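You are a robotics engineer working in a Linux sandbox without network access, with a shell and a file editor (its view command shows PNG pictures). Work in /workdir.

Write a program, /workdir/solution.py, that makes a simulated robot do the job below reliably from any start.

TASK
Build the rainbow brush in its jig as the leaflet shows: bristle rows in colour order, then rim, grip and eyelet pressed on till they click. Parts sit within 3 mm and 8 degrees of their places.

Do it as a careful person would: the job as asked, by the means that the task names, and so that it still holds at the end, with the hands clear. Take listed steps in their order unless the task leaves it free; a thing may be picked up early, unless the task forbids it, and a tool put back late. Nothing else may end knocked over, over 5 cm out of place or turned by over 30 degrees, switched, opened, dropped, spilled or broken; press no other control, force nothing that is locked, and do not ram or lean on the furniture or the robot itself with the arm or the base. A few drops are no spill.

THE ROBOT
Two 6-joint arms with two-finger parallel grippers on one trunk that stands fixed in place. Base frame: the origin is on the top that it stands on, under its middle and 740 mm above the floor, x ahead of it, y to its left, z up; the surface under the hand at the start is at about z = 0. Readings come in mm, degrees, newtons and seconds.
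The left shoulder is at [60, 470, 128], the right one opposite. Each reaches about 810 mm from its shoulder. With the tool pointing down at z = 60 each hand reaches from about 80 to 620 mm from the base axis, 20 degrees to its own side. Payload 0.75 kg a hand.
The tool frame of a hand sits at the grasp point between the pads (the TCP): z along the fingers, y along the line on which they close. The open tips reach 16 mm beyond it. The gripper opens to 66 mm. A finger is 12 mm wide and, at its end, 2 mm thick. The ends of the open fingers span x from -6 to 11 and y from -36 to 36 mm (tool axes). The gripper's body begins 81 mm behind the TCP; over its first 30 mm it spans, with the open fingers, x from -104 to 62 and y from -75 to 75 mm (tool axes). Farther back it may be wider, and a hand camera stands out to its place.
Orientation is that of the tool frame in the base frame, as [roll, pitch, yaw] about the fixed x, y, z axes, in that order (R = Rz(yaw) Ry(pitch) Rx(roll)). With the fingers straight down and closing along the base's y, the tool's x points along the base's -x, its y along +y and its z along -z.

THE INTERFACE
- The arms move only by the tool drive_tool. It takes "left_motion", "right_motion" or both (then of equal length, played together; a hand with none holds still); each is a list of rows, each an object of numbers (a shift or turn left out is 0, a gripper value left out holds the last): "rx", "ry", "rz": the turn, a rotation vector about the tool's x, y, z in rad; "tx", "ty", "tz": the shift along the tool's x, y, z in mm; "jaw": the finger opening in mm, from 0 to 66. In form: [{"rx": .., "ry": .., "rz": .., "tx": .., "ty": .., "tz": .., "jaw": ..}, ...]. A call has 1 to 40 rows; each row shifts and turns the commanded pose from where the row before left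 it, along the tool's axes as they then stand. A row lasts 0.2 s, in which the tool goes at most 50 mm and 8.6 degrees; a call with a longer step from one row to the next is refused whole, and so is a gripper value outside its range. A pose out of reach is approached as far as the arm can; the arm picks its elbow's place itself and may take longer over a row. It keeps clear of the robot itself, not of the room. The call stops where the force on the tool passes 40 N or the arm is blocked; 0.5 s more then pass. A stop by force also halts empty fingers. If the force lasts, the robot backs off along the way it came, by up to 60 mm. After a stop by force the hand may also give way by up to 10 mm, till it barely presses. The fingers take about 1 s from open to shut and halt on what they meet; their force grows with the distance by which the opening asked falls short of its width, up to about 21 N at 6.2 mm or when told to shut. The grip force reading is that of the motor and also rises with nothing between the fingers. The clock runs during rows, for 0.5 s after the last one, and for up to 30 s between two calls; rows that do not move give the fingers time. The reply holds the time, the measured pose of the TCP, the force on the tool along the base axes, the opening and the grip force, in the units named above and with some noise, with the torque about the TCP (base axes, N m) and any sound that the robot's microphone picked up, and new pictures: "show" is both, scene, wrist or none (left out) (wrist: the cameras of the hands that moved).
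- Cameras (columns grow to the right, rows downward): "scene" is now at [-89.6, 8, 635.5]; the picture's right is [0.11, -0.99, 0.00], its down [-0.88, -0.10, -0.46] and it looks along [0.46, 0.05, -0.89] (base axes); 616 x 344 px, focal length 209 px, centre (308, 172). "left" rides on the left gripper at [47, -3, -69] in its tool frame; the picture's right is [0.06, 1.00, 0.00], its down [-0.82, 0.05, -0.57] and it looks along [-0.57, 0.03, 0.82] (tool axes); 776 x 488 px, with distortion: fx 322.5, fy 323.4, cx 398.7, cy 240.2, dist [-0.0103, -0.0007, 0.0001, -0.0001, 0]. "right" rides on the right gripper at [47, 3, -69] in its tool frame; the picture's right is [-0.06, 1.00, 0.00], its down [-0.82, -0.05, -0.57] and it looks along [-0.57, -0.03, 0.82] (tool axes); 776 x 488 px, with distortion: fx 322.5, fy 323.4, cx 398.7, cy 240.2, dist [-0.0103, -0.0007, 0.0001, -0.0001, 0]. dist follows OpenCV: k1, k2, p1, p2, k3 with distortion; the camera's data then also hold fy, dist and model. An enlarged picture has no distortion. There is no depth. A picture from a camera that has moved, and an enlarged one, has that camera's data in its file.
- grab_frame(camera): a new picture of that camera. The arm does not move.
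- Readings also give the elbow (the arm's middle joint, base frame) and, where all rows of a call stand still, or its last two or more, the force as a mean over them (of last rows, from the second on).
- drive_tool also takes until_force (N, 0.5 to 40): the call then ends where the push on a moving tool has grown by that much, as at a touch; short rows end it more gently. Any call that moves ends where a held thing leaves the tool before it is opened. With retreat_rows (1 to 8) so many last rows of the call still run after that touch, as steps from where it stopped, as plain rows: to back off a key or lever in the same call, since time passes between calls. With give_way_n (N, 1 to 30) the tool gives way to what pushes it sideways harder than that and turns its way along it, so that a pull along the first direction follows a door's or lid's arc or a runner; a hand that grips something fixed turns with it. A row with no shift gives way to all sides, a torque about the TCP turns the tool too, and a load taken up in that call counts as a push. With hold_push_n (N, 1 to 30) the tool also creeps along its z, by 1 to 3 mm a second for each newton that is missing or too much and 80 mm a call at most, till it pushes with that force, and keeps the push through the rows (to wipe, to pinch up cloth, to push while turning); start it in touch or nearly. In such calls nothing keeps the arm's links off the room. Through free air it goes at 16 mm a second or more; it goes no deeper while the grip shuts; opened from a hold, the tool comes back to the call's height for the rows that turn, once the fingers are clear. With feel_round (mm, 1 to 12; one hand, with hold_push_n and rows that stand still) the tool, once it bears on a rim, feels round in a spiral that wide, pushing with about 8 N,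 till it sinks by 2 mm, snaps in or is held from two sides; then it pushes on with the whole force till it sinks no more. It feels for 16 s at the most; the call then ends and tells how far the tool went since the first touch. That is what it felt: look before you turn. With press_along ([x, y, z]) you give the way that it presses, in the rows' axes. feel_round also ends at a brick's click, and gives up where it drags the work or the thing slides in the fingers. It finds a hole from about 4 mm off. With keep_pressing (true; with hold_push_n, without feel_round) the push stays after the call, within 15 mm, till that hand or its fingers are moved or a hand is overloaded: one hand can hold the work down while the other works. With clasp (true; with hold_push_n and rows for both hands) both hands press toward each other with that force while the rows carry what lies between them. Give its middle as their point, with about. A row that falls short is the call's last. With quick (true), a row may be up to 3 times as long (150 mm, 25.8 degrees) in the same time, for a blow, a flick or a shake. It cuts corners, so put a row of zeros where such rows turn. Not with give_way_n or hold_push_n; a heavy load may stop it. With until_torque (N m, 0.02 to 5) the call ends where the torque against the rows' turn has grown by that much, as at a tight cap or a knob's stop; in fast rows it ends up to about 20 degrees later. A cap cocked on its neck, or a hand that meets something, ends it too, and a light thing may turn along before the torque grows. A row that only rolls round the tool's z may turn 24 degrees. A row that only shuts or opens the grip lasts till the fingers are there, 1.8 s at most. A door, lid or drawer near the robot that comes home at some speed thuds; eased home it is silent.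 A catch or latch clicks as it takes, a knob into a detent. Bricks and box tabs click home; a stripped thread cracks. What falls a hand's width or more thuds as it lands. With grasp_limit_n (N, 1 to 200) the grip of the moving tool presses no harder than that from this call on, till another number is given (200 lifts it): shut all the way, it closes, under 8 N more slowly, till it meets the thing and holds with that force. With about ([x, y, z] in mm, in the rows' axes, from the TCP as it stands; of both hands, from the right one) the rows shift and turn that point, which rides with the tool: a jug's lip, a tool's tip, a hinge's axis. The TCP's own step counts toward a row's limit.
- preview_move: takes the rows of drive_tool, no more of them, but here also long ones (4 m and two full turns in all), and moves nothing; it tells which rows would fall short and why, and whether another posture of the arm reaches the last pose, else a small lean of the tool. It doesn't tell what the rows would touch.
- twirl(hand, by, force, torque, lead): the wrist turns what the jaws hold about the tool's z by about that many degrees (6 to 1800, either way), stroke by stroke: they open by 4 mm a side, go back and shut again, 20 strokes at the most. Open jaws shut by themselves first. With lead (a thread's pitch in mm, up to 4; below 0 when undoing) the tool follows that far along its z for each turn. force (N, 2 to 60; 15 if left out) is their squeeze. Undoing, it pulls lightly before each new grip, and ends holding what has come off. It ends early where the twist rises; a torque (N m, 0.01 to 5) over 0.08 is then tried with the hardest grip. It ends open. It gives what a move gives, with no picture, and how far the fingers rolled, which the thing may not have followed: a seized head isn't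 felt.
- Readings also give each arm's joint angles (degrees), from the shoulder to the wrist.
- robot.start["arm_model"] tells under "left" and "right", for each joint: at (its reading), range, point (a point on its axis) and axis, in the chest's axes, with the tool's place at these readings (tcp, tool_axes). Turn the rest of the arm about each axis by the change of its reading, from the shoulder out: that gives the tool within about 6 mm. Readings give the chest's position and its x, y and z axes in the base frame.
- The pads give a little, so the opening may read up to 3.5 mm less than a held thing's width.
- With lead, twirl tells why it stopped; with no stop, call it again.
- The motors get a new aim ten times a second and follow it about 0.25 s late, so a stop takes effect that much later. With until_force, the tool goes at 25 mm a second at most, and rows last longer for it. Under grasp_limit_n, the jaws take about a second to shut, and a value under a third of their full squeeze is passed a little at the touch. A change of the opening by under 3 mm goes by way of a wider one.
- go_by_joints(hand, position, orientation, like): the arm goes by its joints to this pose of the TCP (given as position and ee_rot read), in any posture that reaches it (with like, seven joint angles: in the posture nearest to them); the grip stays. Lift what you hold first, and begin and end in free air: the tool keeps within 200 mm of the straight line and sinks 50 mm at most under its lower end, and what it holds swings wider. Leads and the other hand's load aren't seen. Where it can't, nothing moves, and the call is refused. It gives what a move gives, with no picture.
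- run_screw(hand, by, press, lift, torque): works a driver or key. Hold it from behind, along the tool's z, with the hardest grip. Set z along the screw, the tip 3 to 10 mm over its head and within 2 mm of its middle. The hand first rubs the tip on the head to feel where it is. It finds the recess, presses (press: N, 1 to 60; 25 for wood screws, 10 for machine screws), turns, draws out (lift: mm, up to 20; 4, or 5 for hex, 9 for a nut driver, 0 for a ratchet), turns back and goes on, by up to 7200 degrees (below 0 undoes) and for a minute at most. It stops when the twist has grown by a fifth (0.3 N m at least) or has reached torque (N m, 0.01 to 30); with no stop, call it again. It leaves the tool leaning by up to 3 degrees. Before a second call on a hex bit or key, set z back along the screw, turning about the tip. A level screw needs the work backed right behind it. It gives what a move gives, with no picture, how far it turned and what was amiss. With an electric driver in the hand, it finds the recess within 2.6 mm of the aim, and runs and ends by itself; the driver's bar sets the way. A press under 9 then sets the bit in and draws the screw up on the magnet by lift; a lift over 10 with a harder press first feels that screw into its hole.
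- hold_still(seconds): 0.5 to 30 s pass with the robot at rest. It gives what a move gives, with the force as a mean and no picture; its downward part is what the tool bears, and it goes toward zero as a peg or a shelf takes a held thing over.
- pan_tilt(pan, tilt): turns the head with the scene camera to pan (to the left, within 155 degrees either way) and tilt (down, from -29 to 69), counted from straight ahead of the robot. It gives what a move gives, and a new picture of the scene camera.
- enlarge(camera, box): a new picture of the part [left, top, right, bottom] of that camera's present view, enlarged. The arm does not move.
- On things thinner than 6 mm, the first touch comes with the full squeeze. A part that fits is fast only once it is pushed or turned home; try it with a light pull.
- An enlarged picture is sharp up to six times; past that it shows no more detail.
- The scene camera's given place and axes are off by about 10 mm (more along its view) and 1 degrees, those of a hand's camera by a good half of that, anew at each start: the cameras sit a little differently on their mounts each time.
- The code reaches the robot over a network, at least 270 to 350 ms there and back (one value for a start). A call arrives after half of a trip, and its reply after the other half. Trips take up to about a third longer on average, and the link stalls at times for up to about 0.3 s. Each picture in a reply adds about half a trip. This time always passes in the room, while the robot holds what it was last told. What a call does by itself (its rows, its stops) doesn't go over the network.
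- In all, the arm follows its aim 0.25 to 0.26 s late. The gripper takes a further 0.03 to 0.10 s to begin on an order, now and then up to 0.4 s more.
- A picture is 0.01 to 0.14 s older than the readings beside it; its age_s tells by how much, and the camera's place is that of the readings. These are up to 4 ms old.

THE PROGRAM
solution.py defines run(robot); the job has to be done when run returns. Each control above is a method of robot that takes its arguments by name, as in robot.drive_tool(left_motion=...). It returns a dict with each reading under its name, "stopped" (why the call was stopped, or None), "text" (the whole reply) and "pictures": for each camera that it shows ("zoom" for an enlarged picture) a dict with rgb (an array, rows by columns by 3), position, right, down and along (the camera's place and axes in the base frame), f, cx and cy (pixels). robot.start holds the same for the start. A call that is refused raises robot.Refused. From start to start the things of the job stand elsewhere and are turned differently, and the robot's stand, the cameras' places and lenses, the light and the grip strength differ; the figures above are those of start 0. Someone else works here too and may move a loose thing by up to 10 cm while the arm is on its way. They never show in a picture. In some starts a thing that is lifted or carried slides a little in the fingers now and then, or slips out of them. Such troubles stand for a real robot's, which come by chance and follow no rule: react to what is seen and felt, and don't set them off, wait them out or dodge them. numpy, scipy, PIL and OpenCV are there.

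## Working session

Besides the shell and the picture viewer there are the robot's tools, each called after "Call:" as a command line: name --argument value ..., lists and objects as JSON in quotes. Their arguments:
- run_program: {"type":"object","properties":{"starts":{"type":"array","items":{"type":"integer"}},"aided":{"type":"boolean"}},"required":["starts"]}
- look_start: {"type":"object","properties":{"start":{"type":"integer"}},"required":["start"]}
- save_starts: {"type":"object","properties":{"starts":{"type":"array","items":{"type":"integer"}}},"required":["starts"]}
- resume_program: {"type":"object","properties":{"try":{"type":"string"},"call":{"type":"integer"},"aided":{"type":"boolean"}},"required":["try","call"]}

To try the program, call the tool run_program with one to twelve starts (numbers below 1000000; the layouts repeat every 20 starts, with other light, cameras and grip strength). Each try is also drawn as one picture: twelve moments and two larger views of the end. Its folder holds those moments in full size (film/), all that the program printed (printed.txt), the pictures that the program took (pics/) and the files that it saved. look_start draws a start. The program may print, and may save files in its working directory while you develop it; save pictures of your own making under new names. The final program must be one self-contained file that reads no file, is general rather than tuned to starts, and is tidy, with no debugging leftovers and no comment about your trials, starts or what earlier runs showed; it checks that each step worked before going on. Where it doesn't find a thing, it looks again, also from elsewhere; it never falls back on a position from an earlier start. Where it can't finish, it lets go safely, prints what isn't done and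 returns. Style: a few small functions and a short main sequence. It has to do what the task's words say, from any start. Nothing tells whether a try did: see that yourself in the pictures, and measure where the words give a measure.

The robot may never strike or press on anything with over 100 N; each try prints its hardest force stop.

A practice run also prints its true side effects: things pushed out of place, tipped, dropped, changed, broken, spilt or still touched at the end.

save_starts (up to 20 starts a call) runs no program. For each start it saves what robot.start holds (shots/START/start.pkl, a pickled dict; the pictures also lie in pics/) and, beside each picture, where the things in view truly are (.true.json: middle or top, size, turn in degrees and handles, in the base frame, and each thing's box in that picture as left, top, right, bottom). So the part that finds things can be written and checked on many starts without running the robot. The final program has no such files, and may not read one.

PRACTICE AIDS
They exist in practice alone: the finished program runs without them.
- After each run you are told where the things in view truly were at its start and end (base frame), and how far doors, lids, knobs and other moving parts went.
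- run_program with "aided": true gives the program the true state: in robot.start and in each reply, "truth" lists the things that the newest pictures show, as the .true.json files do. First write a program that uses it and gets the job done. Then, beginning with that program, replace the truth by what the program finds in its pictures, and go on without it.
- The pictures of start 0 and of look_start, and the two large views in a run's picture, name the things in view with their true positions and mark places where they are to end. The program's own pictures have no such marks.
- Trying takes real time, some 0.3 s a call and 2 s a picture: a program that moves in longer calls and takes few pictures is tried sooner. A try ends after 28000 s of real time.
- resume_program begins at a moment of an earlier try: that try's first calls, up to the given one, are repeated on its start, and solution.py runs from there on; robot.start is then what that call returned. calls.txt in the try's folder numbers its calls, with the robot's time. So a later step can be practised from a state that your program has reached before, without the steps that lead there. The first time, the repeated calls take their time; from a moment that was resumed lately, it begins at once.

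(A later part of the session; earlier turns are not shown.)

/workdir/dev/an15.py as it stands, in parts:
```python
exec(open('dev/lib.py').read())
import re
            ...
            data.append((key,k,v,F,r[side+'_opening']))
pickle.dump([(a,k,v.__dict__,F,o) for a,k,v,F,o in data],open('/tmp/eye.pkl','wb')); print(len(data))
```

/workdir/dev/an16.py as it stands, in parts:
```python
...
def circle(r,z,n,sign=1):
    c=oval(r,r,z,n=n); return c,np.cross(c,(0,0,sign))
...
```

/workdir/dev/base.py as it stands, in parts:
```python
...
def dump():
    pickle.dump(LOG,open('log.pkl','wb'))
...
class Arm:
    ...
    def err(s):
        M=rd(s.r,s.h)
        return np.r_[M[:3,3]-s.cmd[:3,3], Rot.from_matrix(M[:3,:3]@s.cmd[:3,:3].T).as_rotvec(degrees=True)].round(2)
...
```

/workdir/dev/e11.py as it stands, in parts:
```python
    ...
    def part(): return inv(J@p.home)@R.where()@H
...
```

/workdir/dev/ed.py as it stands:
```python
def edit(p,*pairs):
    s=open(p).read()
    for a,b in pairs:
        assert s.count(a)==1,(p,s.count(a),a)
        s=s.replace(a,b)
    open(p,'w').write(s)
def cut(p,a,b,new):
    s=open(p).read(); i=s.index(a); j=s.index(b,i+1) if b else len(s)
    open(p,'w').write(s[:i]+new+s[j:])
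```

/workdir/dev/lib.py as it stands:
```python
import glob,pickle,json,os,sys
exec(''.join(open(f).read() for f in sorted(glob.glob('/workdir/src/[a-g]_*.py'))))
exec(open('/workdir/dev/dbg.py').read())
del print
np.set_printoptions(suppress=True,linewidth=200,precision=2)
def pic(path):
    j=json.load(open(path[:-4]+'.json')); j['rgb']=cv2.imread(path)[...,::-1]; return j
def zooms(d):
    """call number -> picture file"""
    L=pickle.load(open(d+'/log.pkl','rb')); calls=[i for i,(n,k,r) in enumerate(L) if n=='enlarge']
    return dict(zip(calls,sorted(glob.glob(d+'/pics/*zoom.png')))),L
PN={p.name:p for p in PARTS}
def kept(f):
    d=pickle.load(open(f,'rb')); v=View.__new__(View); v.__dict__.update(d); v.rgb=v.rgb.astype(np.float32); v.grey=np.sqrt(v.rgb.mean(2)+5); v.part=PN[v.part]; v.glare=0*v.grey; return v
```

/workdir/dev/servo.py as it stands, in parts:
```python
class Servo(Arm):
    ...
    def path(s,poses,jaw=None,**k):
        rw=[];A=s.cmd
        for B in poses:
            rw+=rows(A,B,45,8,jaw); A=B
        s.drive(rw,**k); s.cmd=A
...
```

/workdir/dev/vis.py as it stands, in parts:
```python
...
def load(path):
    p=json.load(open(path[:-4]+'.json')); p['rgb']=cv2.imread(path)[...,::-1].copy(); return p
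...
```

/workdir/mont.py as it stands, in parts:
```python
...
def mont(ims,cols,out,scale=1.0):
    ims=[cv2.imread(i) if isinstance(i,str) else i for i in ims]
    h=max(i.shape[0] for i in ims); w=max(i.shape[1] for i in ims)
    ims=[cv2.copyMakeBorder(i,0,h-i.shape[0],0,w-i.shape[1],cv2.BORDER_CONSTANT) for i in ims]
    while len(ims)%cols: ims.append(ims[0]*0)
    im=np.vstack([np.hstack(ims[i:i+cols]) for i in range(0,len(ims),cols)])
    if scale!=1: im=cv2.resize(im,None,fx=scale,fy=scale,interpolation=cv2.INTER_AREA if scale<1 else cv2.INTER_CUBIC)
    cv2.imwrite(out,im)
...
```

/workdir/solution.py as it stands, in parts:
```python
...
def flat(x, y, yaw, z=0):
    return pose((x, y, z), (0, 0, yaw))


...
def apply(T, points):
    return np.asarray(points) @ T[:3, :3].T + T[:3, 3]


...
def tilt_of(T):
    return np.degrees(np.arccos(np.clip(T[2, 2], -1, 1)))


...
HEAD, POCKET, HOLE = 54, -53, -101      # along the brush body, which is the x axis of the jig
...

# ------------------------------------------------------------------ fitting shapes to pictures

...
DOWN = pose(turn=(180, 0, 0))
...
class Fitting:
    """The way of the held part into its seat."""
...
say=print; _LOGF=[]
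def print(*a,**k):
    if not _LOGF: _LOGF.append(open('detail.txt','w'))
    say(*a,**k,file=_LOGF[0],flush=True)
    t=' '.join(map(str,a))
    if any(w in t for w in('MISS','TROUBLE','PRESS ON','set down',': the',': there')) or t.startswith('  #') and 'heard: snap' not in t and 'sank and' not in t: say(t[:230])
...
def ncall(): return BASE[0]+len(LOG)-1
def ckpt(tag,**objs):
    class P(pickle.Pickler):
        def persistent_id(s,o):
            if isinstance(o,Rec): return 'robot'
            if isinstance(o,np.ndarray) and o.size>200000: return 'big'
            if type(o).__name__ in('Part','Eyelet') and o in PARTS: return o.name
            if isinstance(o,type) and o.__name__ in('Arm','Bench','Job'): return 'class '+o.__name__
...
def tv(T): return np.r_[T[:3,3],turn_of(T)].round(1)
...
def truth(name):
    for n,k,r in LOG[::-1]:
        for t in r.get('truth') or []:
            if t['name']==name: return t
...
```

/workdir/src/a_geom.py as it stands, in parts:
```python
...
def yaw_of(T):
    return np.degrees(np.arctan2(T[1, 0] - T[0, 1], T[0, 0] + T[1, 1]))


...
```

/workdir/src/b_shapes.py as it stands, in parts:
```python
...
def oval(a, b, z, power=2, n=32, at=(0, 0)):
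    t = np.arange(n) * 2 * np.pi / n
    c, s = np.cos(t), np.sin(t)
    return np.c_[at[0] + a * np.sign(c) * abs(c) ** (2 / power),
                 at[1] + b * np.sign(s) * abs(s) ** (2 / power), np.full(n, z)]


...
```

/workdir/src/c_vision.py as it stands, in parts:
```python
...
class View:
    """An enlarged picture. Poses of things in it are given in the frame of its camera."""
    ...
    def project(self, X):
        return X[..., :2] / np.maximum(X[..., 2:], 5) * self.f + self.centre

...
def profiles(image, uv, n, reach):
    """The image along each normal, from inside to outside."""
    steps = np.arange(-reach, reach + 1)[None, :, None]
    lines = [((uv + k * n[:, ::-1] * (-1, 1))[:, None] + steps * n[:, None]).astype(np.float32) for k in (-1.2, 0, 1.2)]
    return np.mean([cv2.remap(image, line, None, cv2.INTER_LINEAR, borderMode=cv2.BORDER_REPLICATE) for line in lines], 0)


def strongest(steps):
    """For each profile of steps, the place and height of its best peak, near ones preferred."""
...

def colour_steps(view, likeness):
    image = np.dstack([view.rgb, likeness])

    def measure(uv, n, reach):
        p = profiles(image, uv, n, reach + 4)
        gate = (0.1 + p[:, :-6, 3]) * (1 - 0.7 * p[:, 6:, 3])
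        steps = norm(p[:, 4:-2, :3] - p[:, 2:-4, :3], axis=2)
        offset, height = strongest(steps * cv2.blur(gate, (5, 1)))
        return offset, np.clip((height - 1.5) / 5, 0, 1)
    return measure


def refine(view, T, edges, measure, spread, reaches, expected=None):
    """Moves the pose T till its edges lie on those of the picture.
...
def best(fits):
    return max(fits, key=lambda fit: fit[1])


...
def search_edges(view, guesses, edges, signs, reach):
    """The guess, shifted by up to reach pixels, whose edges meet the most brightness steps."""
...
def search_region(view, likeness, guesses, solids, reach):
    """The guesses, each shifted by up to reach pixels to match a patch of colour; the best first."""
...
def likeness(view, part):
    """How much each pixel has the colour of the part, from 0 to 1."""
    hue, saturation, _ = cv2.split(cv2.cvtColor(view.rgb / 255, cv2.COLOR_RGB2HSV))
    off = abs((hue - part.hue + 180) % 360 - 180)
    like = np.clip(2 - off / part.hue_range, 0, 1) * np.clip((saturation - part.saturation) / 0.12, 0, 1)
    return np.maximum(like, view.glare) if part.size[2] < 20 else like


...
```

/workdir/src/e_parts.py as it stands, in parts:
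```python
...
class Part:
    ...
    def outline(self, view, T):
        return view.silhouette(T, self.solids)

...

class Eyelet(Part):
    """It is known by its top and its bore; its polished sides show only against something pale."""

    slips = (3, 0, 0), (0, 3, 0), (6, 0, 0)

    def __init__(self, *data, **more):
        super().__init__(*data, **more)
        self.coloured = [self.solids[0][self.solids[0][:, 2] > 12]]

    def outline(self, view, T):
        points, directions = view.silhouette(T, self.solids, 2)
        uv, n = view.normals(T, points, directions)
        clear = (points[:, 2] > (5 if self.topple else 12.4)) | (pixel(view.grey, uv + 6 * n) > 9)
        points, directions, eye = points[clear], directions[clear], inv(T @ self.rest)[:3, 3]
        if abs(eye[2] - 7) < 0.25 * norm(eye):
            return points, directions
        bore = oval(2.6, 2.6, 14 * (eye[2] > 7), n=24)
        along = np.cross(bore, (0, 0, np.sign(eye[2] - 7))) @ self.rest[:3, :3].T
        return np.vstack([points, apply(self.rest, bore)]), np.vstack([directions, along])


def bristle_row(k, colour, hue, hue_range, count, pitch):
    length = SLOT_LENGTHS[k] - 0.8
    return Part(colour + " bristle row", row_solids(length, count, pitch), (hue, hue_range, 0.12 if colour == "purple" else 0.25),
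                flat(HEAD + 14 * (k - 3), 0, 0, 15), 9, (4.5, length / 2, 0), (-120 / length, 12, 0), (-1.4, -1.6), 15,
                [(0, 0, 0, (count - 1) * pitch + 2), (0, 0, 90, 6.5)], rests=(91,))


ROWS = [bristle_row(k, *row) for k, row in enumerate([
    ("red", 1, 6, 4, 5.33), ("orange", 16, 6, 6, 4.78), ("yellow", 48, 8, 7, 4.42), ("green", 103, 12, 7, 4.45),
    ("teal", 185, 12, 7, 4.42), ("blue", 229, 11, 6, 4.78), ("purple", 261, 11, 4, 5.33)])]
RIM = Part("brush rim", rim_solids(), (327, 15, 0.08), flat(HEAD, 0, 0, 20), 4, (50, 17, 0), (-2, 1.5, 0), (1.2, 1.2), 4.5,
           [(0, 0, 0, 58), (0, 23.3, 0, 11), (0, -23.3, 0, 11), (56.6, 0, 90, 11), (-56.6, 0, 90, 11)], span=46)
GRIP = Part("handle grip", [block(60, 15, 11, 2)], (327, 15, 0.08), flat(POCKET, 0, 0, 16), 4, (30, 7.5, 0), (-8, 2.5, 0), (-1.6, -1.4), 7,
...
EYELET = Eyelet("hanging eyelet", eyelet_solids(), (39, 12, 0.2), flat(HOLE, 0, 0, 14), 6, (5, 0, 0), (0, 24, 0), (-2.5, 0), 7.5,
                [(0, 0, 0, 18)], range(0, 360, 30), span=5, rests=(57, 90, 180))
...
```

```bash
cd /workdir && ls runs/040_start107/pics | head -12 | tr '\n' ' '; cat > dev/replay.py <<'E'
# exec after lib: a robot that replays the log of a run
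class Done(Exception): pass
class Replay:
    class Refused(Exception): pass
    def __init__(s,d,stop=10**9):
        s.L=pickle.load(open(d+'/log.pkl','rb')); s.k=0; s.stop=stop
        s.files={c:sorted(glob.glob(d+'/pics/*_%s.png'%c)) for c in('zoom','scene','left','right')}
        s.start=s.fill(s.L[0][2])
    def fill(s,r):
        r=dict(r)
        if 'pictures' in r: r['pictures']={c:dict(p,rgb=cv2.imread(s.files[c].pop(0))[...,::-1].copy()) for c,p in r['pictures'].items()}
        return r
    def __getattr__(s,n):
        def g(**k):
            s.k+=1
            if s.k>=min(len(s.L),s.stop+1): raise Done()
            assert s.L[s.k][0]==n,(s.k,n,s.L[s.k][0])
            return s.fill(s.L[s.k][2])
        return g
def replay(d,hook='',stop=10**9):
    """runs the run's own solution.py on its log; hook is code executed before"""
    g={'__name__':'x'}; d=os.path.abspath(d); exec(open(d+'/solution.py').read(),g); exec(hook,g)
    os.makedirs('/tmp/rp',exist_ok=True); old=os.getcwd(); os.chdir('/tmp/rp')
    try: g['run'](Replay(d,stop))
    except Done: pass
    finally: os.chdir(old)
    return g
E
cat > dev/an17.py <<'E'
exec(open('dev/lib.py').read()); exec(open('dev/replay.py').read())
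hook='''
OUT=[]
_look=Fitting.look
def look(s,shape):
    h0,j0=s.arm.held,s.arm.jig
    v=_look(s,shape); a=s.arm
    e,b=truth(s.part.name),truth('brush body')
    if e and b:
        E=v.camera@inv(a.mount)@a.held; c=apply(E,(0,0,7)); ray=c-v.camera[:3,3]; ray/=norm(ray)
        rel=inv(a.jig)[:3,:3]@(c-apply(a.jig,(0,0,16))); t=flat(0,0,90)[:3,:3]@(np.array(e['centre'])-b['centre'])
        r=inv(a.jig)[:3,:3]@ray; err=rel-t
        say(ncall(),'err',err.round(1),'ray %.1f'%(err@r),'rest %.1f'%norm(err-r*(err@r)),'tilt %.0f/%s'%(tilt_of(inv(a.jig)@E),e['tilt']),'held',tv(DOWN@a.held)[[0,2,4]],'jig d %.1f'%((apply(a.jig,(HOLE,0,20))-apply(j0,(HOLE,0,20)))@ray),apply(a.jig,(HOLE,0,20)).round(1))
        OUT.append((ncall(),v.__dict__,a.mount,h0,a.held,j0,a.jig,t,e['tilt']))
    return v
Fitting.look=look
'''
R={}
for d in sys.argv[1:]:
    print(d); R[d]=replay(d,hook)['OUT']
pickle.dump(R,open('/tmp/eye.pkl','wb'))
E
time python3 dev/an17.py runs/040* 2>&1 | grep -v "MISS\|TROUBLE\|PRESS\|fitted\|set down\|hanging"
```

```text
000_left.json 000_left.png 000_right.json 000_right.png 000_scene.json 000_scene.png 004_scene.json 004_scene.png 005_zoom.json 005_zoom.png 006_zoom.json 006_zoom.png runs/040_start100
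55 err [0.9 0.4 0.8] ray -1.1 rest 0.5 tilt 23/24 held [-0.2 -7.5 -8.6] jig d 1.2 [378.5  10.7  20.8]
56 err [-1.   0.5  0.1] ray 0.8 rest 0.8 tilt 23/24 held [-0.8 -8.3 -8.6] jig d -0.0 [378.4  10.6  20.8]
58 err [-1.9  0.3 -0.1] ray 1.7 rest 0.9 tilt 21/25 held [ -1.2  -9.5 -12. ] jig d -0.4 [378.   10.4  21.1]
60 err [-2.6  0.6 -0.9] ray 2.7 rest 0.7 tilt 24/28 held [ -1.4  -9.8 -11.8] jig d -0.1 [378.4  10.2  21.1]
67 err [-3.   0.9 -1.2] ray 2.7 rest 1.9 tilt 0/9 held [ -2.3  -9.9 -10.7] jig d 1.3 [377.2  10.8  19.8]
runs/040_start102
104 err [ 1.5  0.5 -0.2] ray 1.3 rest 0.9 tilt 23/24 held [-3.2 -7.6 -0.6] jig d 0.7 [320.3 119.6  20.6]
105 err [ 1.7  0.5 -0.6] ray 1.7 rest 0.7 tilt 23/24 held [-3.4 -7.9 -0.6] jig d -0.1 [320.3 119.7  20.7]
107 err [1.6 0.1 0. ] ray 1.3 rest 1.0 tilt 25/24 held [-3.3 -7.5  0.6] jig d -0.3 [320.4 120.   20.9]
109 err [ 1.9  0.2 -0.8] ray 2.0 rest 0.5 tilt 25/23 held [-3.4 -7.6  1.3] jig d 0.1 [320.4 119.8  20.9]
116 err [ 2.9 -0.5 -3.9] ray 4.8 rest 0.9 tilt 1/19 held [-4.6 -7.1 -0.1] jig d 1.7 [320.3 119.   19.4]
runs/040_start103
53 err [1.6 0.6 1.7] ray -2.3 rest 0.8 tilt 22/24 held [ 0.9 -6.3 -9.9] jig d 1.8 [317.7  70.3  21.3]
54 err [1.5 0.4 1.4] ray -2.0 rest 0.6 tilt 22/24 held [  0.8  -6.5 -10.4] jig d -0.0 [317.7  70.3  21.3]
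56 err [-2.2  0.4 -1. ] ray 2.4 rest 0.4 tilt 23/26 held [ -1.2  -9.7 -11.5] jig d -0.5 [318.   69.8  21.5]
58 err [-3.  -0.  -1.4] ray 3.3 rest 0.1 tilt 26/27 held [ -1.9 -10.6  -9.5] jig d 0.2 [318.   70.   21.3]
65 err [-4.8 -0.4 -4.3] ray 6.4 rest 1.0 tilt 10/5 held [-8.  -8.   1.2] jig d 1.6 [317.4  71.2  20.3]
179 err [ 5.6  0.3 -2.6] ray 6.1 rest 1.0 tilt 23/24 held [ -3.6 -11.1  -1.1] jig d 0.5 [312.4  57.7  21.1]
180 err [ 4.1  0.1 -1.5] ray 4.3 rest 1.1 tilt 25/24 held [-3.1 -9.5  1.1] jig d 0.1 [312.4  57.7  21. ]
182 err [ 2.4 -0.4 -0.6] ray 2.3 rest 1.0 tilt 24/23 held [-2.6 -8.6  1.1] jig d 0.5 [312.4  57.1  21. ]
184 err [ 2.9  0.2 -0.9] ray 2.9 rest 0.9 tilt 24/23 held [-2.6 -8.8  1. ] jig d -0.1 [312.7  57.2  21.1]
191 err [ 1.   0.8 -2.5] ray 2.6 rest 0.9 tilt 2/8 held [-3.1 -9.   2. ] jig d 1.3 [312.   56.7  19.8]
runs/040_start105
56 err [-1.8  0.2  0.2] ray 1.3 rest 1.3 tilt 25/24 held [-2.3 -8.3  1.2] jig d 1.1 [354.5  22.8  21.1]
57 err [-1.8  0.2 -0.1] ray 1.4 rest 1.1 tilt 26/24 held [-2.5 -8.3  2. ] jig d 0.0 [354.6  22.8  21.1]
59 err [-1.2 -0.  -0. ] ray 1.0 rest 0.8 tilt 25/22 held [-2.4 -8.   2.5] jig d -0.2 [354.5  22.7  21.2]
  #65 None ['heard: pop']
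runs/040_start107
168 err [-1.7 -0.3 -1.1] ray 2.0 rest 0.4 tilt 21/24 held [ -1.  -11.2 -11.7] jig d 0.9 [327.7  64.5  20.3]
169 err [-1.4 -0.4 -0.2] ray 1.3 rest 0.7 tilt 20/24 held [ -0.8 -11.  -12.6] jig d 0.0 [327.6  64.5  20.3]
171 err [-2.6  0.4 -0.8] ray 2.7 rest 0.6 tilt 25/29 held [ -0.3 -13.7 -11.3] jig d -0.5 [327.3  64.2  20.7]
178 err [-0.8  0.2 -0.6] ray 1.0 rest 0.3 tilt 1/6 held [  0.5 -12.1 -12.6] jig d 1.6 [327.   65.   19.3]
181 err [-0.7  0.9 -0.1] ray 0.6 rest 1.0 tilt 1/6 held [  0.2 -12.  -11.1] jig d -0.2 [327.3  64.7  19.4]
183 err [-3.1  0.9 -0.7] ray 3.0 rest 1.2 tilt 25/27 held [ -0.6 -14.2 -10.4] jig d -1.0 [327.1  64.2  20.4]
185 err [-3.2  0.8 -0.8] ray 3.2 rest 1.1 tilt 25/27 held [ -0.9 -14.8  -9.8] jig d 0.0 [327.2  64.2  20.5]
192 err [-1.2 -0.8 -1. ] ray 1.4 rest 1.1 tilt 2/4 held [  0.4 -12.6 -12. ] jig d 1.5 [327.8  65.2  19.4]
195 err [-0.6 -0.1 -1.1] ray 1.2 rest 0.3 tilt 3/4 held [  0.4 -12.9 -13.1] jig d 0.1 [327.9  65.3  19.4]
197 err [-2.8 -0.3 -1.3] ray 3.0 rest 0.6 tilt 25/29 held [ -0.2 -14.1 -11.8] jig d -1.6 [327.8  64.2  20.7]
199 err [-2.9  0.2 -1. ] ray 3.0 rest 0.6 tilt 25/28 held [ -0.6 -14.6 -10.7] jig d 0.1 [327.8  64.3  20.7]
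206 err [-0.8  0.6 -1. ] ray 1.3 rest 0.5 tilt 2/4 held [  0.1 -12.9 -10.6] jig d 1.9 [326.9  65.5  19.1]
209 err [-0.6  0.6 -0.8] ray 1.1 rest 0.5 tilt 3/4 held [  0.5 -12.9 -13. ] jig d 0.1 [327.   65.5  19. ]
211 err [-1.6  0.8 -0.7] ray 1.8 rest 0.6 tilt 24/29 held [  0.3 -13.5 -13. ] jig d -1.3 [326.9  64.9  20.6]
218 err [ 0.5 -0.   0.7] ray -0.8 rest 0.1 tilt 1/14 held [  1.  -11.5 -13.7] jig d 0.7 [326.8  64.3  19.2]
runs/040_start109
56 err [-1.3  0.6  0.4] ray 0.8 rest 1.2 tilt 23/25 held [-1.3 -6.4 -1.2] jig d 0.6 [360.7  20.   21.2]
57 err [-1.1  0.6  0.2] ray 0.8 rest 0.9 tilt 23/25 held [-1.1 -6.3 -2. ] jig d 0.1 [360.8  20.1  21.1]
59 err [-0.6  0.2 -0.4] ray 0.7 rest 0.2 tilt 24/26 held [-1.1 -6.  -1.8] jig d -0.2 [360.7  19.9  21.2]
66 err [ 0.2 -0.9  0. ] ray -0.2 rest 0.9 tilt 2/7 held [-1.4 -6.   0.2] jig d 0.9 [361.2  20.1  20.4]
runs/040_start111
61 err [-1.5 -0.   0.1] ray 1.1 rest 1.0 tilt 26/24 held [-0.7 -9.4  1.9] jig d 1.1 [177.6  16.   19.9]
62 err [-1.4 -0.1 -0. ] ray 1.1 rest 0.9 tilt 26/24 held [-0.8 -9.4  2.4] jig d -0.0 [177.5  16.   19.9]
64 err [-1.   0.1  0.1] ray 0.7 rest 0.7 tilt 25/22 held [-0.7 -9.2  2.9] jig d 0.1 [177.6  16.1  19.9]
runs/040_start113
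160 err [-1.5 -0.  -0.3] ray 1.4 rest 0.7 tilt 24/24 held [-2.1 -7.9  0.3] jig d -0.2 [160.5  21.8  21.7]
161 err [-1.5 -0.  -0.6] ray 1.5 rest 0.5 tilt 26/24 held [-2.4 -8.   1.4] jig d 0.0 [160.5  21.8  21.7]
163 err [-2.8  0.6 -2.2] ray 3.5 rest 0.5 tilt 23/23 held [-2.8 -9.8  0.5] jig d 0.1 [160.7  21.9  21.7]
170 err [-1.2 -1.1 -2.3] ray 2.6 rest 1.2 tilt 1/3 held [-2.4 -8.8  0.7] jig d 1.5 [160.8  22.7  20.4]
173 err [-1.  -0.9 -2.8] ray 2.9 rest 1.1 tilt 2/3 held [-2.9 -9.5  1.2] jig d 0.3 [160.5  22.9  20.1]
175 err [-1.5 -0.1 -1.2] ray 2.0 rest 0.2 tilt 23/19 held [-2.5 -8.6  0.8] jig d -1.4 [161.3  22.3  21.7]
182 err [-2.1 -0.  -2.2] ray 2.9 rest 1.0 tilt 1/15 held [-1.7 -8.   0.1] jig d 0.9 [160.4  22.1  20.6]
real	3m16.388s
user	2m58.666s
sys	0m17.314s
```

```bash
cd /workdir && grep -h "press" runs/03[67]*/detail.txt | grep snap | awk '{print $2}' | sort | uniq -c; cat > dev/an18.py <<'E'
exec(open('dev/lib.py').read()); exec(open('dev/replay.py').read())
hook='''
OUT={}
_fp2=fit_part
import traceback
def fit_part(v,p,*a,**k):
    T,sh=_fp2(v,p,*a,**k)
    who=[f.name for f in traceback.extract_stack()]
    kind='survey' if 'survey' in who else 'sweep' if 'sightings' in who else [w for w in who if w in('find','see_standing','see_held','see_seated','is_home')][-1]
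    if p.name=='hanging eyelet' and kind not in('survey','sweep') and ncall() not in OUT:
        d=dict(v.__dict__); d['rgb']=np.clip(v.rgb,0,255).astype(np.uint8); del d['grey']; d['glare']=v.glare.astype(np.float16)
        OUT[ncall()]=dict(kind=kind,view=d,topple=getattr(p,'topple',0),args=a,T=T,share=sh,truth=truth(p.name),body=truth('brush body'))
    return T,sh
'''
os.makedirs('/tmp/ey',exist_ok=True)
for d in sys.argv[1:]:
    pickle.dump(replay(d,hook)['OUT'],open('/tmp/ey/'+d[5:]+'.pkl','wb'))
E
(python3 dev/an18.py runs/040_start10{0,2,3,5,7} runs/039_start10{0,2,3} > /dev/null 2>/tmp/e1 &  python3 dev/an18.py runs/040_start1{09,11,13} runs/039_start10{5,7,9} runs/037_start103 >/dev/null 2>/tmp/e2; wait); tail -n3 /tmp/e1 /tmp/e2; ls -la /tmp/ey | head -20
```

```text
      1 10
      1 15
      5 5
==> /tmp/e1 <==

==> /tmp/e2 <==
  File "<string>", line 1269, in g
  File "<string>", line 17, in g
AssertionError: (85, 'drive_tool', 'preview_move')
total 385820
drwxr-xr-x 2 agent agent     4096 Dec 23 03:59 .
drwxrwxrwt 6 root  root      4096 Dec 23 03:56 ..
-rw-r--r-- 1 agent agent 23713301 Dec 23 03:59 039_start100.pkl
-rw-r--r-- 1 agent agent 11597563 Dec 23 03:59 039_start102.pkl
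-rw-r--r-- 1 agent agent 38823001 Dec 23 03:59 039_start103.pkl
-rw-r--r-- 1 agent agent  9331274 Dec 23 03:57 039_start105.pkl
-rw-r--r-- 1 agent agent 38820547 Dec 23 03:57 039_start107.pkl
-rw-r--r-- 1 agent agent 38821771 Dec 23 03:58 039_start109.pkl
-rw-r--r-- 1 agent agent 19438903 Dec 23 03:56 040_start100.pkl
-rw-r--r-- 1 agent agent 27499347 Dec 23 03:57 040_start102.pkl
-rw-r--r-- 1 agent agent 55063301 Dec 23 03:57 040_start103.pkl
-rw-r--r-- 1 agent agent 14912661 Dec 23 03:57 040_start105.pkl
-rw-r--r-- 1 agent agent 55519392 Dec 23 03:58 040_start107.pkl
-rw-r--r-- 1 agent agent 17159126 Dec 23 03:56 040_start109.pkl
-rw-r--r-- 1 agent agent 12627283 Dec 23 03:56 040_start111.pkl
-rw-r--r-- 1 agent agent 31719157 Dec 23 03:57 040_start113.pkl
```

```bash
cd /workdir && cat > dev/eylib.py <<'E'
exec(open('dev/lib.py').read())
sys.path.insert(0,'.'); from mont import mont
def load(kinds,runs='*'):
    for f in sorted(glob.glob('/tmp/ey/%s.pkl'%runs)):
        for k,d in pickle.load(open(f,'rb')).items():
            if d['kind'] in kinds:
                v=View.__new__(View); v.__dict__.update(d['view']); v.rgb=v.rgb.astype(np.float32); v.grey=np.sqrt(v.rgb.mean(2)+5); v.glare=v.glare.astype(np.float32)
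                yield f[8:-4].replace('_start','/')+' %d'%k,v,d
def tile(v,T,pts,label,size=200,mm=32):
    c=apply(T,(0,0,7)); uv=v.project(c); s=size/(mm*v.f/c[2])
    M=np.array([[s,0,size/2-s*uv[0]],[0,s,size/2-s*uv[1]]])
    im=cv2.warpAffine(np.clip(v.rgb[...,::-1],0,255).astype(np.uint8),M,(size,size),flags=cv2.INTER_CUBIC)
    if pts is not None and len(pts):
        for p in v.project(apply(T,pts))@M[:,:2].T+M[:,2]: cv2.circle(im,(int(p[0]*16),int(p[1]*16)),9,(255,255,0),-1,cv2.LINE_AA,4)
    cv2.putText(im,label,(2,11),0,0.38,(255,255,255),1); return im
E
cat > dev/an19.py <<'E'
exec(open('dev/eylib.py').read())
ims=[]
for n,v,d in load(['find'],'040*'):
    t=d['truth']
    if t and norm((v.camera@d['T'])[:2,3]-t['centre'][:2])<22:
        ims.append(tile(v,d['T'],EYELET.outline(v,d['T'])[0][::2],'%s t%d %.2f %.1f'%(n[4:],t['tilt'],d['share'],v.f/d['T'][2,3])))
mont(ims,6,'v/a.jpg')
E
python3 dev/an19.py
```

```text
(no output)
```

View /workdir/v/a.jpg

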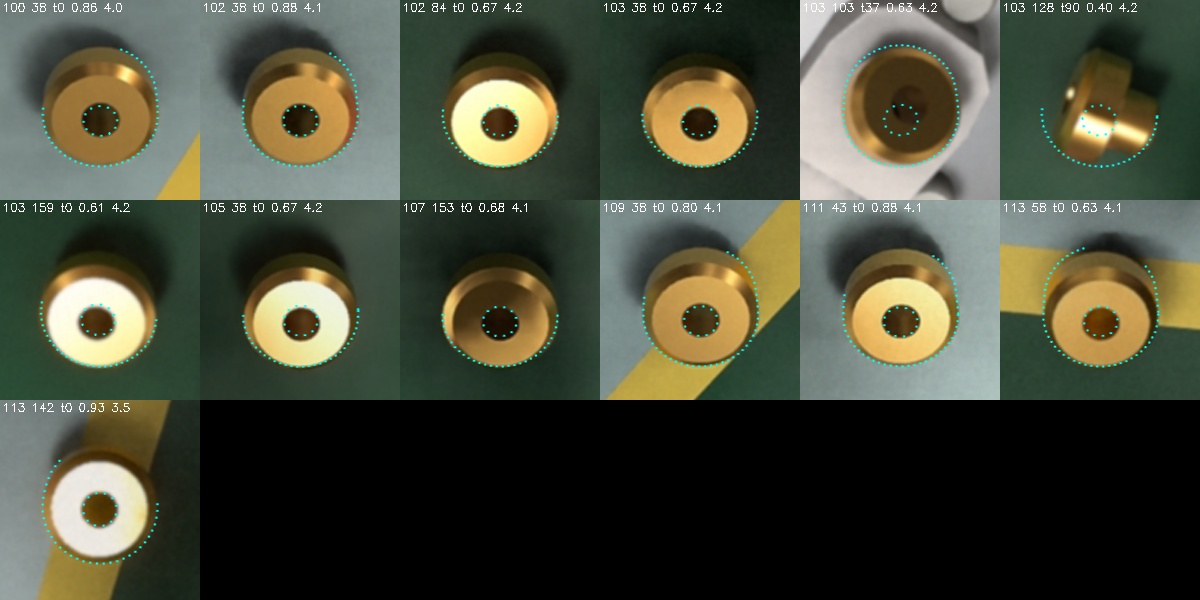

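```bash
cd /workdir && python3 - <<'E'
exec(open('dev/ed.py').read())
cut('src/e_parts.py','class Eyelet(Part):','def bristle_row','''class Eyelet(Part):
    """It is polished and mirrors whatever is near, so it is known by its circular edges rather than by its colour."""

    slips = (1.5, 0, 0), (0, 1.5, 0)
    rings = [oval(r, r, z, n=n) for r, z, n in (
        (2.6, 14, 30), (2.6, 0, 30), (7.5, 14, 60), (5, 0, 40), (9, 12.5, 40), (9, 6, 40), (5, 6, 20))]

    def outline(self, view, T):
        eye, points = inv(T @ self.rest)[:3, 3], np.zeros((0, 3))
        for ring in self.rings:
            rays = ring[:, None] + np.r_[0.7:20][:, None] * eye / norm(eye)
            inside = norm(rays[..., :2], axis=2) < np.interp(rays[..., 2], (0, 6, 6.01, 12.5, 14), (5, 5, 9, 9, 7.5), 0, 0)
            uv, taken = (view.project(apply(T @ self.rest, p)) for p in (ring, points))
            apart = norm(uv[:, None] - taken, axis=2).min(1, initial=99) > 4
            points = np.vstack([points, ring[apart & ~inside.any(1)]])
        return apply(self.rest, points), np.cross(points, (0, 0, 1)) @ self.rest[:3, :3].T

    def fit(self, view, guesses, reach, spread):
        def edges(T):
            return self.outline(view, T)

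        def fit_from(T):
            return refine(view, T, edges, measure, spread, (6, 4, 3, 3))

        measure = any_steps(view)
        starts = search_region(view, likeness(view, self), guesses, self.solids, reach)[:4]
        fits = [fit_from(T) for T in [guesses[0], search_edges(view, guesses, edges, 0, reach), *starts]]
        fits += [fit_from(best(fits)[0] @ flat(*side * np.array(slip))) for slip in self.slips for side in (-1, 1)]
        T, share = best(fits)
        return (T @ flat(0, 0, yaw_of(inv(T) @ guesses[0])) if len(self.turns) > 2 else T), share


''')
edit('src/c_vision.py',('def colour_steps(','''def any_steps(view):
    image = np.sqrt(view.rgb + 5)

    def measure(uv, n, reach):
        p = profiles(image, uv, n, reach + 2)
        offset, height = strongest(norm(p[:, 2:] - p[:, :-2], axis=2))
        return offset, np.clip((height - 0.12) / 0.4, 0, 1)
    return measure


def colour_steps('''))
E
cat > dev/an20.py <<'E'
exec(open('dev/eylib.py').read())
ims=[]
for n,v,d in load(['find','see_standing']):
    t=d['truth']; W=v.camera@d['T']
    if not t: continue
    near=norm(W[:2,3]-t['centre'][:2])<22
    pt=np.r_[(v.camera@d['args'][0][0])[:3,3]] if not d['topple'] else np.r_[W[:3,3]]
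    if d['kind']=='see_standing' and t['tilt']==0:
        T,sh=EYELET.fit(v,*d['args']); print(n,'stand old %.2f'%d['share'],W[:3,3].round(1),'new %.2f'%sh,(v.camera@T)[:3,3].round(1)); continue
    res=[]; t0=time.time()
    for s in [EYELET]+EYELET.lying:
        g=[inv(v.camera)@flat(*pt[:2],y,pt[2]) for y in range(0,360//len(s.turns),10)]
        T,sh=s.fit(v,g,int(22*v.f/g[0][2,3]),(9,9,3,.5,.5,9)); res.append((s,T,sh))
    s,T,sh=max(res,key=lambda r:r[2])
    print(n,d['kind'][:4],'true',t['tilt'] if near else None,'old %.2f'%d['share'],[(s.topple,round(float(sh),2)) for s,T,sh in res],'z %.1f'%(v.camera@T)[2,3],'%.1fs'%(time.time()-t0))
    if t['tilt'] and near or sh>0.55 and not near: ims.append(tile(v,T,s.outline(v,T)[0],'%s t%d %.2f'%(n[4:],s.topple,sh)))
mont(ims,6,'v/a.jpg')
E
python3 dev/an20.py
```

```text
039/100 38 find true 0 old 0.99 [(0, 0.86), (57, 0.66), (90, 0.69), (180, 0.52)] z 0.6 0.6s
039/100 48 see_ true None old 0.11 [(0, 0.12), (57, 0.36), (90, 0.17), (180, 0.12)] z 1.3 1.1s
039/100 71 find true 58 old 0.68 [(0, 0.59), (57, 0.53), (90, 0.6), (180, 0.54)] z -0.1 0.5s
039/100 81 see_ true 58 old 0.62 [(0, 0.48), (57, 0.8), (90, 0.41), (180, 0.44)] z -2.5 1.0s
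039/100 83 see_ true 58 old 0.60 [(0, 0.5), (57, 0.79), (90, 0.41), (180, 0.45)] z -2.4 1.2s
039/100 106 find true 58 old 0.69 [(0, 0.58), (57, 1.0), (90, 0.55), (180, 0.53)] z -3.5 0.6s
039/100 116 see_ true 58 old 0.58 [(0, 0.48), (57, 0.82), (90, 0.44), (180, 0.44)] z -2.7 1.0s
039/100 139 find true 58 old 0.76 [(0, 0.58), (57, 0.53), (90, 0.55), (180, 0.51)] z 0.7 0.5s
039/100 149 see_ true 58 old 0.65 [(0, 0.46), (57, 0.82), (90, 0.41), (180, 0.4)] z -2.8 1.0s
039/100 151 see_ true 58 old 0.66 [(0, 0.5), (57, 0.79), (90, 0.38), (180, 0.49)] z -2.5 1.2s
039/102 38 find true 0 old 0.99 [(0, 0.96), (57, 0.73), (90, 0.68), (180, 0.56)] z -0.0 0.6s
039/102 44 stand old 0.92 [ 290.5 -229.8   -2.2] new 0.84 [ 289.2 -231.7   -0.1]
039/102 46 stand old 0.92 [ 290.1 -230.    -1.7] new 0.83 [ 289.2 -231.2   -0.5]
039/103 38 find true 0 old 0.84 [(0, 0.88), (57, 0.54), (90, 0.6), (180, 0.48)] z -0.5 0.6s
039/103 48 stand old 0.87 [ 85.1 -57.6  -0.3] new 0.79 [ 85.1 -56.5  -1.2]
039/105 38 find true 0 old 0.88 [(0, 0.97), (57, 0.61), (90, 0.67), (180, 0.5)] z -0.9 0.5s
039/105 48 stand old 0.76 [ 182.2 -213.4   -1.3] new 0.91 [ 182.2 -213.2   -0.8]
039/107 39 find true 0 old 0.94 [(0, 0.87), (57, 0.67), (90, 0.67), (180, 0.64)] z 0.2 0.5s
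039/107 49 stand old 0.86 [138.7 -51.5   1.6] new 0.77 [138.7 -51.    1.5]
039/109 38 find true 0 old 0.86 [(0, 0.97), (57, 0.66), (90, 0.68), (180, 0.52)] z -1.6 0.6s
039/109 48 stand old 0.86 [ 268.3 -275.4    0.5] new 0.73 [ 268.3 -275.4    1.1]
040/100 38 find true 0 old 0.86 [(0, 0.72), (57, 0.47), (90, 0.43), (180, 0.49)] z -1.4 1.0s
040/100 47 stand old 0.87 [ 345.4 -300.6    0.2] new 0.81 [ 346.1 -300.3   -0.5]
040/102 38 find true 0 old 0.88 [(0, 0.85), (57, 0.49), (90, 0.44), (180, 0.45)] z -0.9 1.3s
040/102 42 stand old 0.94 [ 289.2 -230.7   -2.1] new 0.95 [ 288.8 -231.2   -1. ]
040/102 84 find true 0 old 0.67 [(0, 0.9), (57, 0.44), (90, 0.41), (180, 0.37)] z 0.4 1.2s
040/102 94 stand old 0.75 [224.3 -46.1   0.5] new 0.89 [224.7 -46.8   0.3]
040/102 96 stand old 0.82 [224.2 -46.2   0.7] new 0.87 [224.7 -47.    0.1]
040/103 38 find true 0 old 0.67 [(0, 0.88), (57, 0.41), (90, 0.53), (180, 0.49)] z -1.5 1.2s
040/103 45 stand old 0.87 [ 85.1 -57.2  -0.3] new 0.80 [ 85.  -56.   -1.3]
040/103 103 find true 37 old 0.63 [(0, 0.59), (57, 0.41), (90, 0.43), (180, 0.38)] z 18.2 1.2s
040/103 107 see_ true 37 old 0.61 [(0, 0.4), (57, 0.47), (90, 0.4), (180, 0.54)] z 15.6 0.8s
040/103 109 see_ true 37 old 0.61 [(0, 0.41), (57, 0.44), (90, 0.26), (180, 0.46)] z 16.8 0.9s
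040/103 128 find true 90 old 0.40 [(0, 0.33), (57, 0.37), (90, 0.64), (180, 0.29)] z -1.0 1.3s
040/103 132 see_ true 90 old 0.79 [(0, 0.33), (57, 0.36), (90, 0.74), (180, 0.35)] z -7.8 0.9s
040/103 134 see_ true 90 old 0.73 [(0, 0.35), (57, 0.42), (90, 0.75), (180, 0.35)] z -8.1 0.9s
040/103 159 find true 0 old 0.61 [(0, 0.9), (57, 0.38), (90, 0.41), (180, 0.28)] z 2.1 1.3s
040/103 169 stand old 0.86 [215.2  76.5   0.1] new 0.88 [214.7  77.    2.1]
040/103 171 stand old 0.86 [215.   76.7   0.3] new 0.86 [214.6  77.    2. ]
040/105 38 find true 0 old 0.67 [(0, 0.9), (57, 0.41), (90, 0.38), (180, 0.43)] z -1.2 1.1s
040/105 48 stand old 0.71 [ 181.9 -212.9   -2. ] new 0.91 [ 181.8 -212.6   -1. ]
040/107 38 find true None old 0.26 [(0, 0.33), (57, 0.37), (90, 0.73), (180, 0.32)] z 0.4 1.3s
040/107 42 find true None old 0.28 [(0, 0.42), (57, 0.45), (90, 0.42), (180, 0.48)] z 0.0 1.3s
040/107 71 find true None old 0.33 [(0, 0.37), (57, 0.42), (90, 0.74), (180, 0.38)] z 1.3 1.3s
040/107 75 find true None old 0.48 [(0, 0.47), (57, 0.45), (90, 0.38), (180, 0.45)] z 0.6 1.3s
040/107 82 stand old 0.24 [60.2 74.9  0.6] new 0.43 [61.8 78.  -0.4]
040/107 107 find true None old 0.24 [(0, 0.31), (57, 0.41), (90, 0.78), (180, 0.37)] z -0.9 1.3s
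040/107 111 find true None old 0.32 [(0, 0.44), (57, 0.43), (90, 0.43), (180, 0.4)] z -2.7 1.3s
040/107 121 find true None old 0.48 [(0, 0.5), (57, 0.5), (90, 0.41), (180, 0.46)] z -0.3 1.2s
040/107 128 stand old 0.29 [58.2 87.9 -0.6] new 0.38 [60.6 72.6 -0.5]
040/107 153 find true 0 old 0.68 [(0, 0.82), (57, 0.45), (90, 0.45), (180, 0.4)] z 0.9 1.3s
040/107 160 stand old 0.84 [139.2 -50.1   1.8] new 0.78 [139.2 -49.4   1.6]
040/109 38 find true 0 old 0.80 [(0, 0.91), (57, 0.47), (90, 0.44), (180, 0.53)] z -1.2 1.0s
040/109 48 stand old 0.78 [ 269.1 -274.7   -0.7] new 0.73 [ 268.6 -274.8   -0.2]
040/111 43 find true 0 old 0.88 [(0, 0.9), (57, 0.51), (90, 0.47), (180, 0.55)] z -0.4 1.0s
040/111 53 stand old 0.90 [ 123.3 -320.1   -0.9] new 0.93 [ 123.  -320.5   -0.2]
040/113 58 find true 0 old 0.63 [(0, 0.92), (57, 0.39), (90, 0.49), (180, 0.45)] z -1.9 1.2s
040/113 112 stand old 0.63 [   4.9 -326.1   -4.2] new 0.95 [   5.  -325.9   -1.6]
040/113 114 stand old 0.64 [   5.1 -324.7   -6.8] new 0.93 [   5.1 -325.8   -1.9]
040/113 116 stand old 0.60 [   4.3 -325.2   -6.9] new 0.85 [   5.  -325.8   -2.1]
040/113 142 find true 0 old 0.93 [(0, 0.99), (57, 0.44), (90, 0.49), (180, 0.44)] z -0.7 1.0s
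040/113 152 stand old 0.64 [   5.4 -326.7   -1.6] new 0.91 [   5.2 -326.2   -0.9]
```

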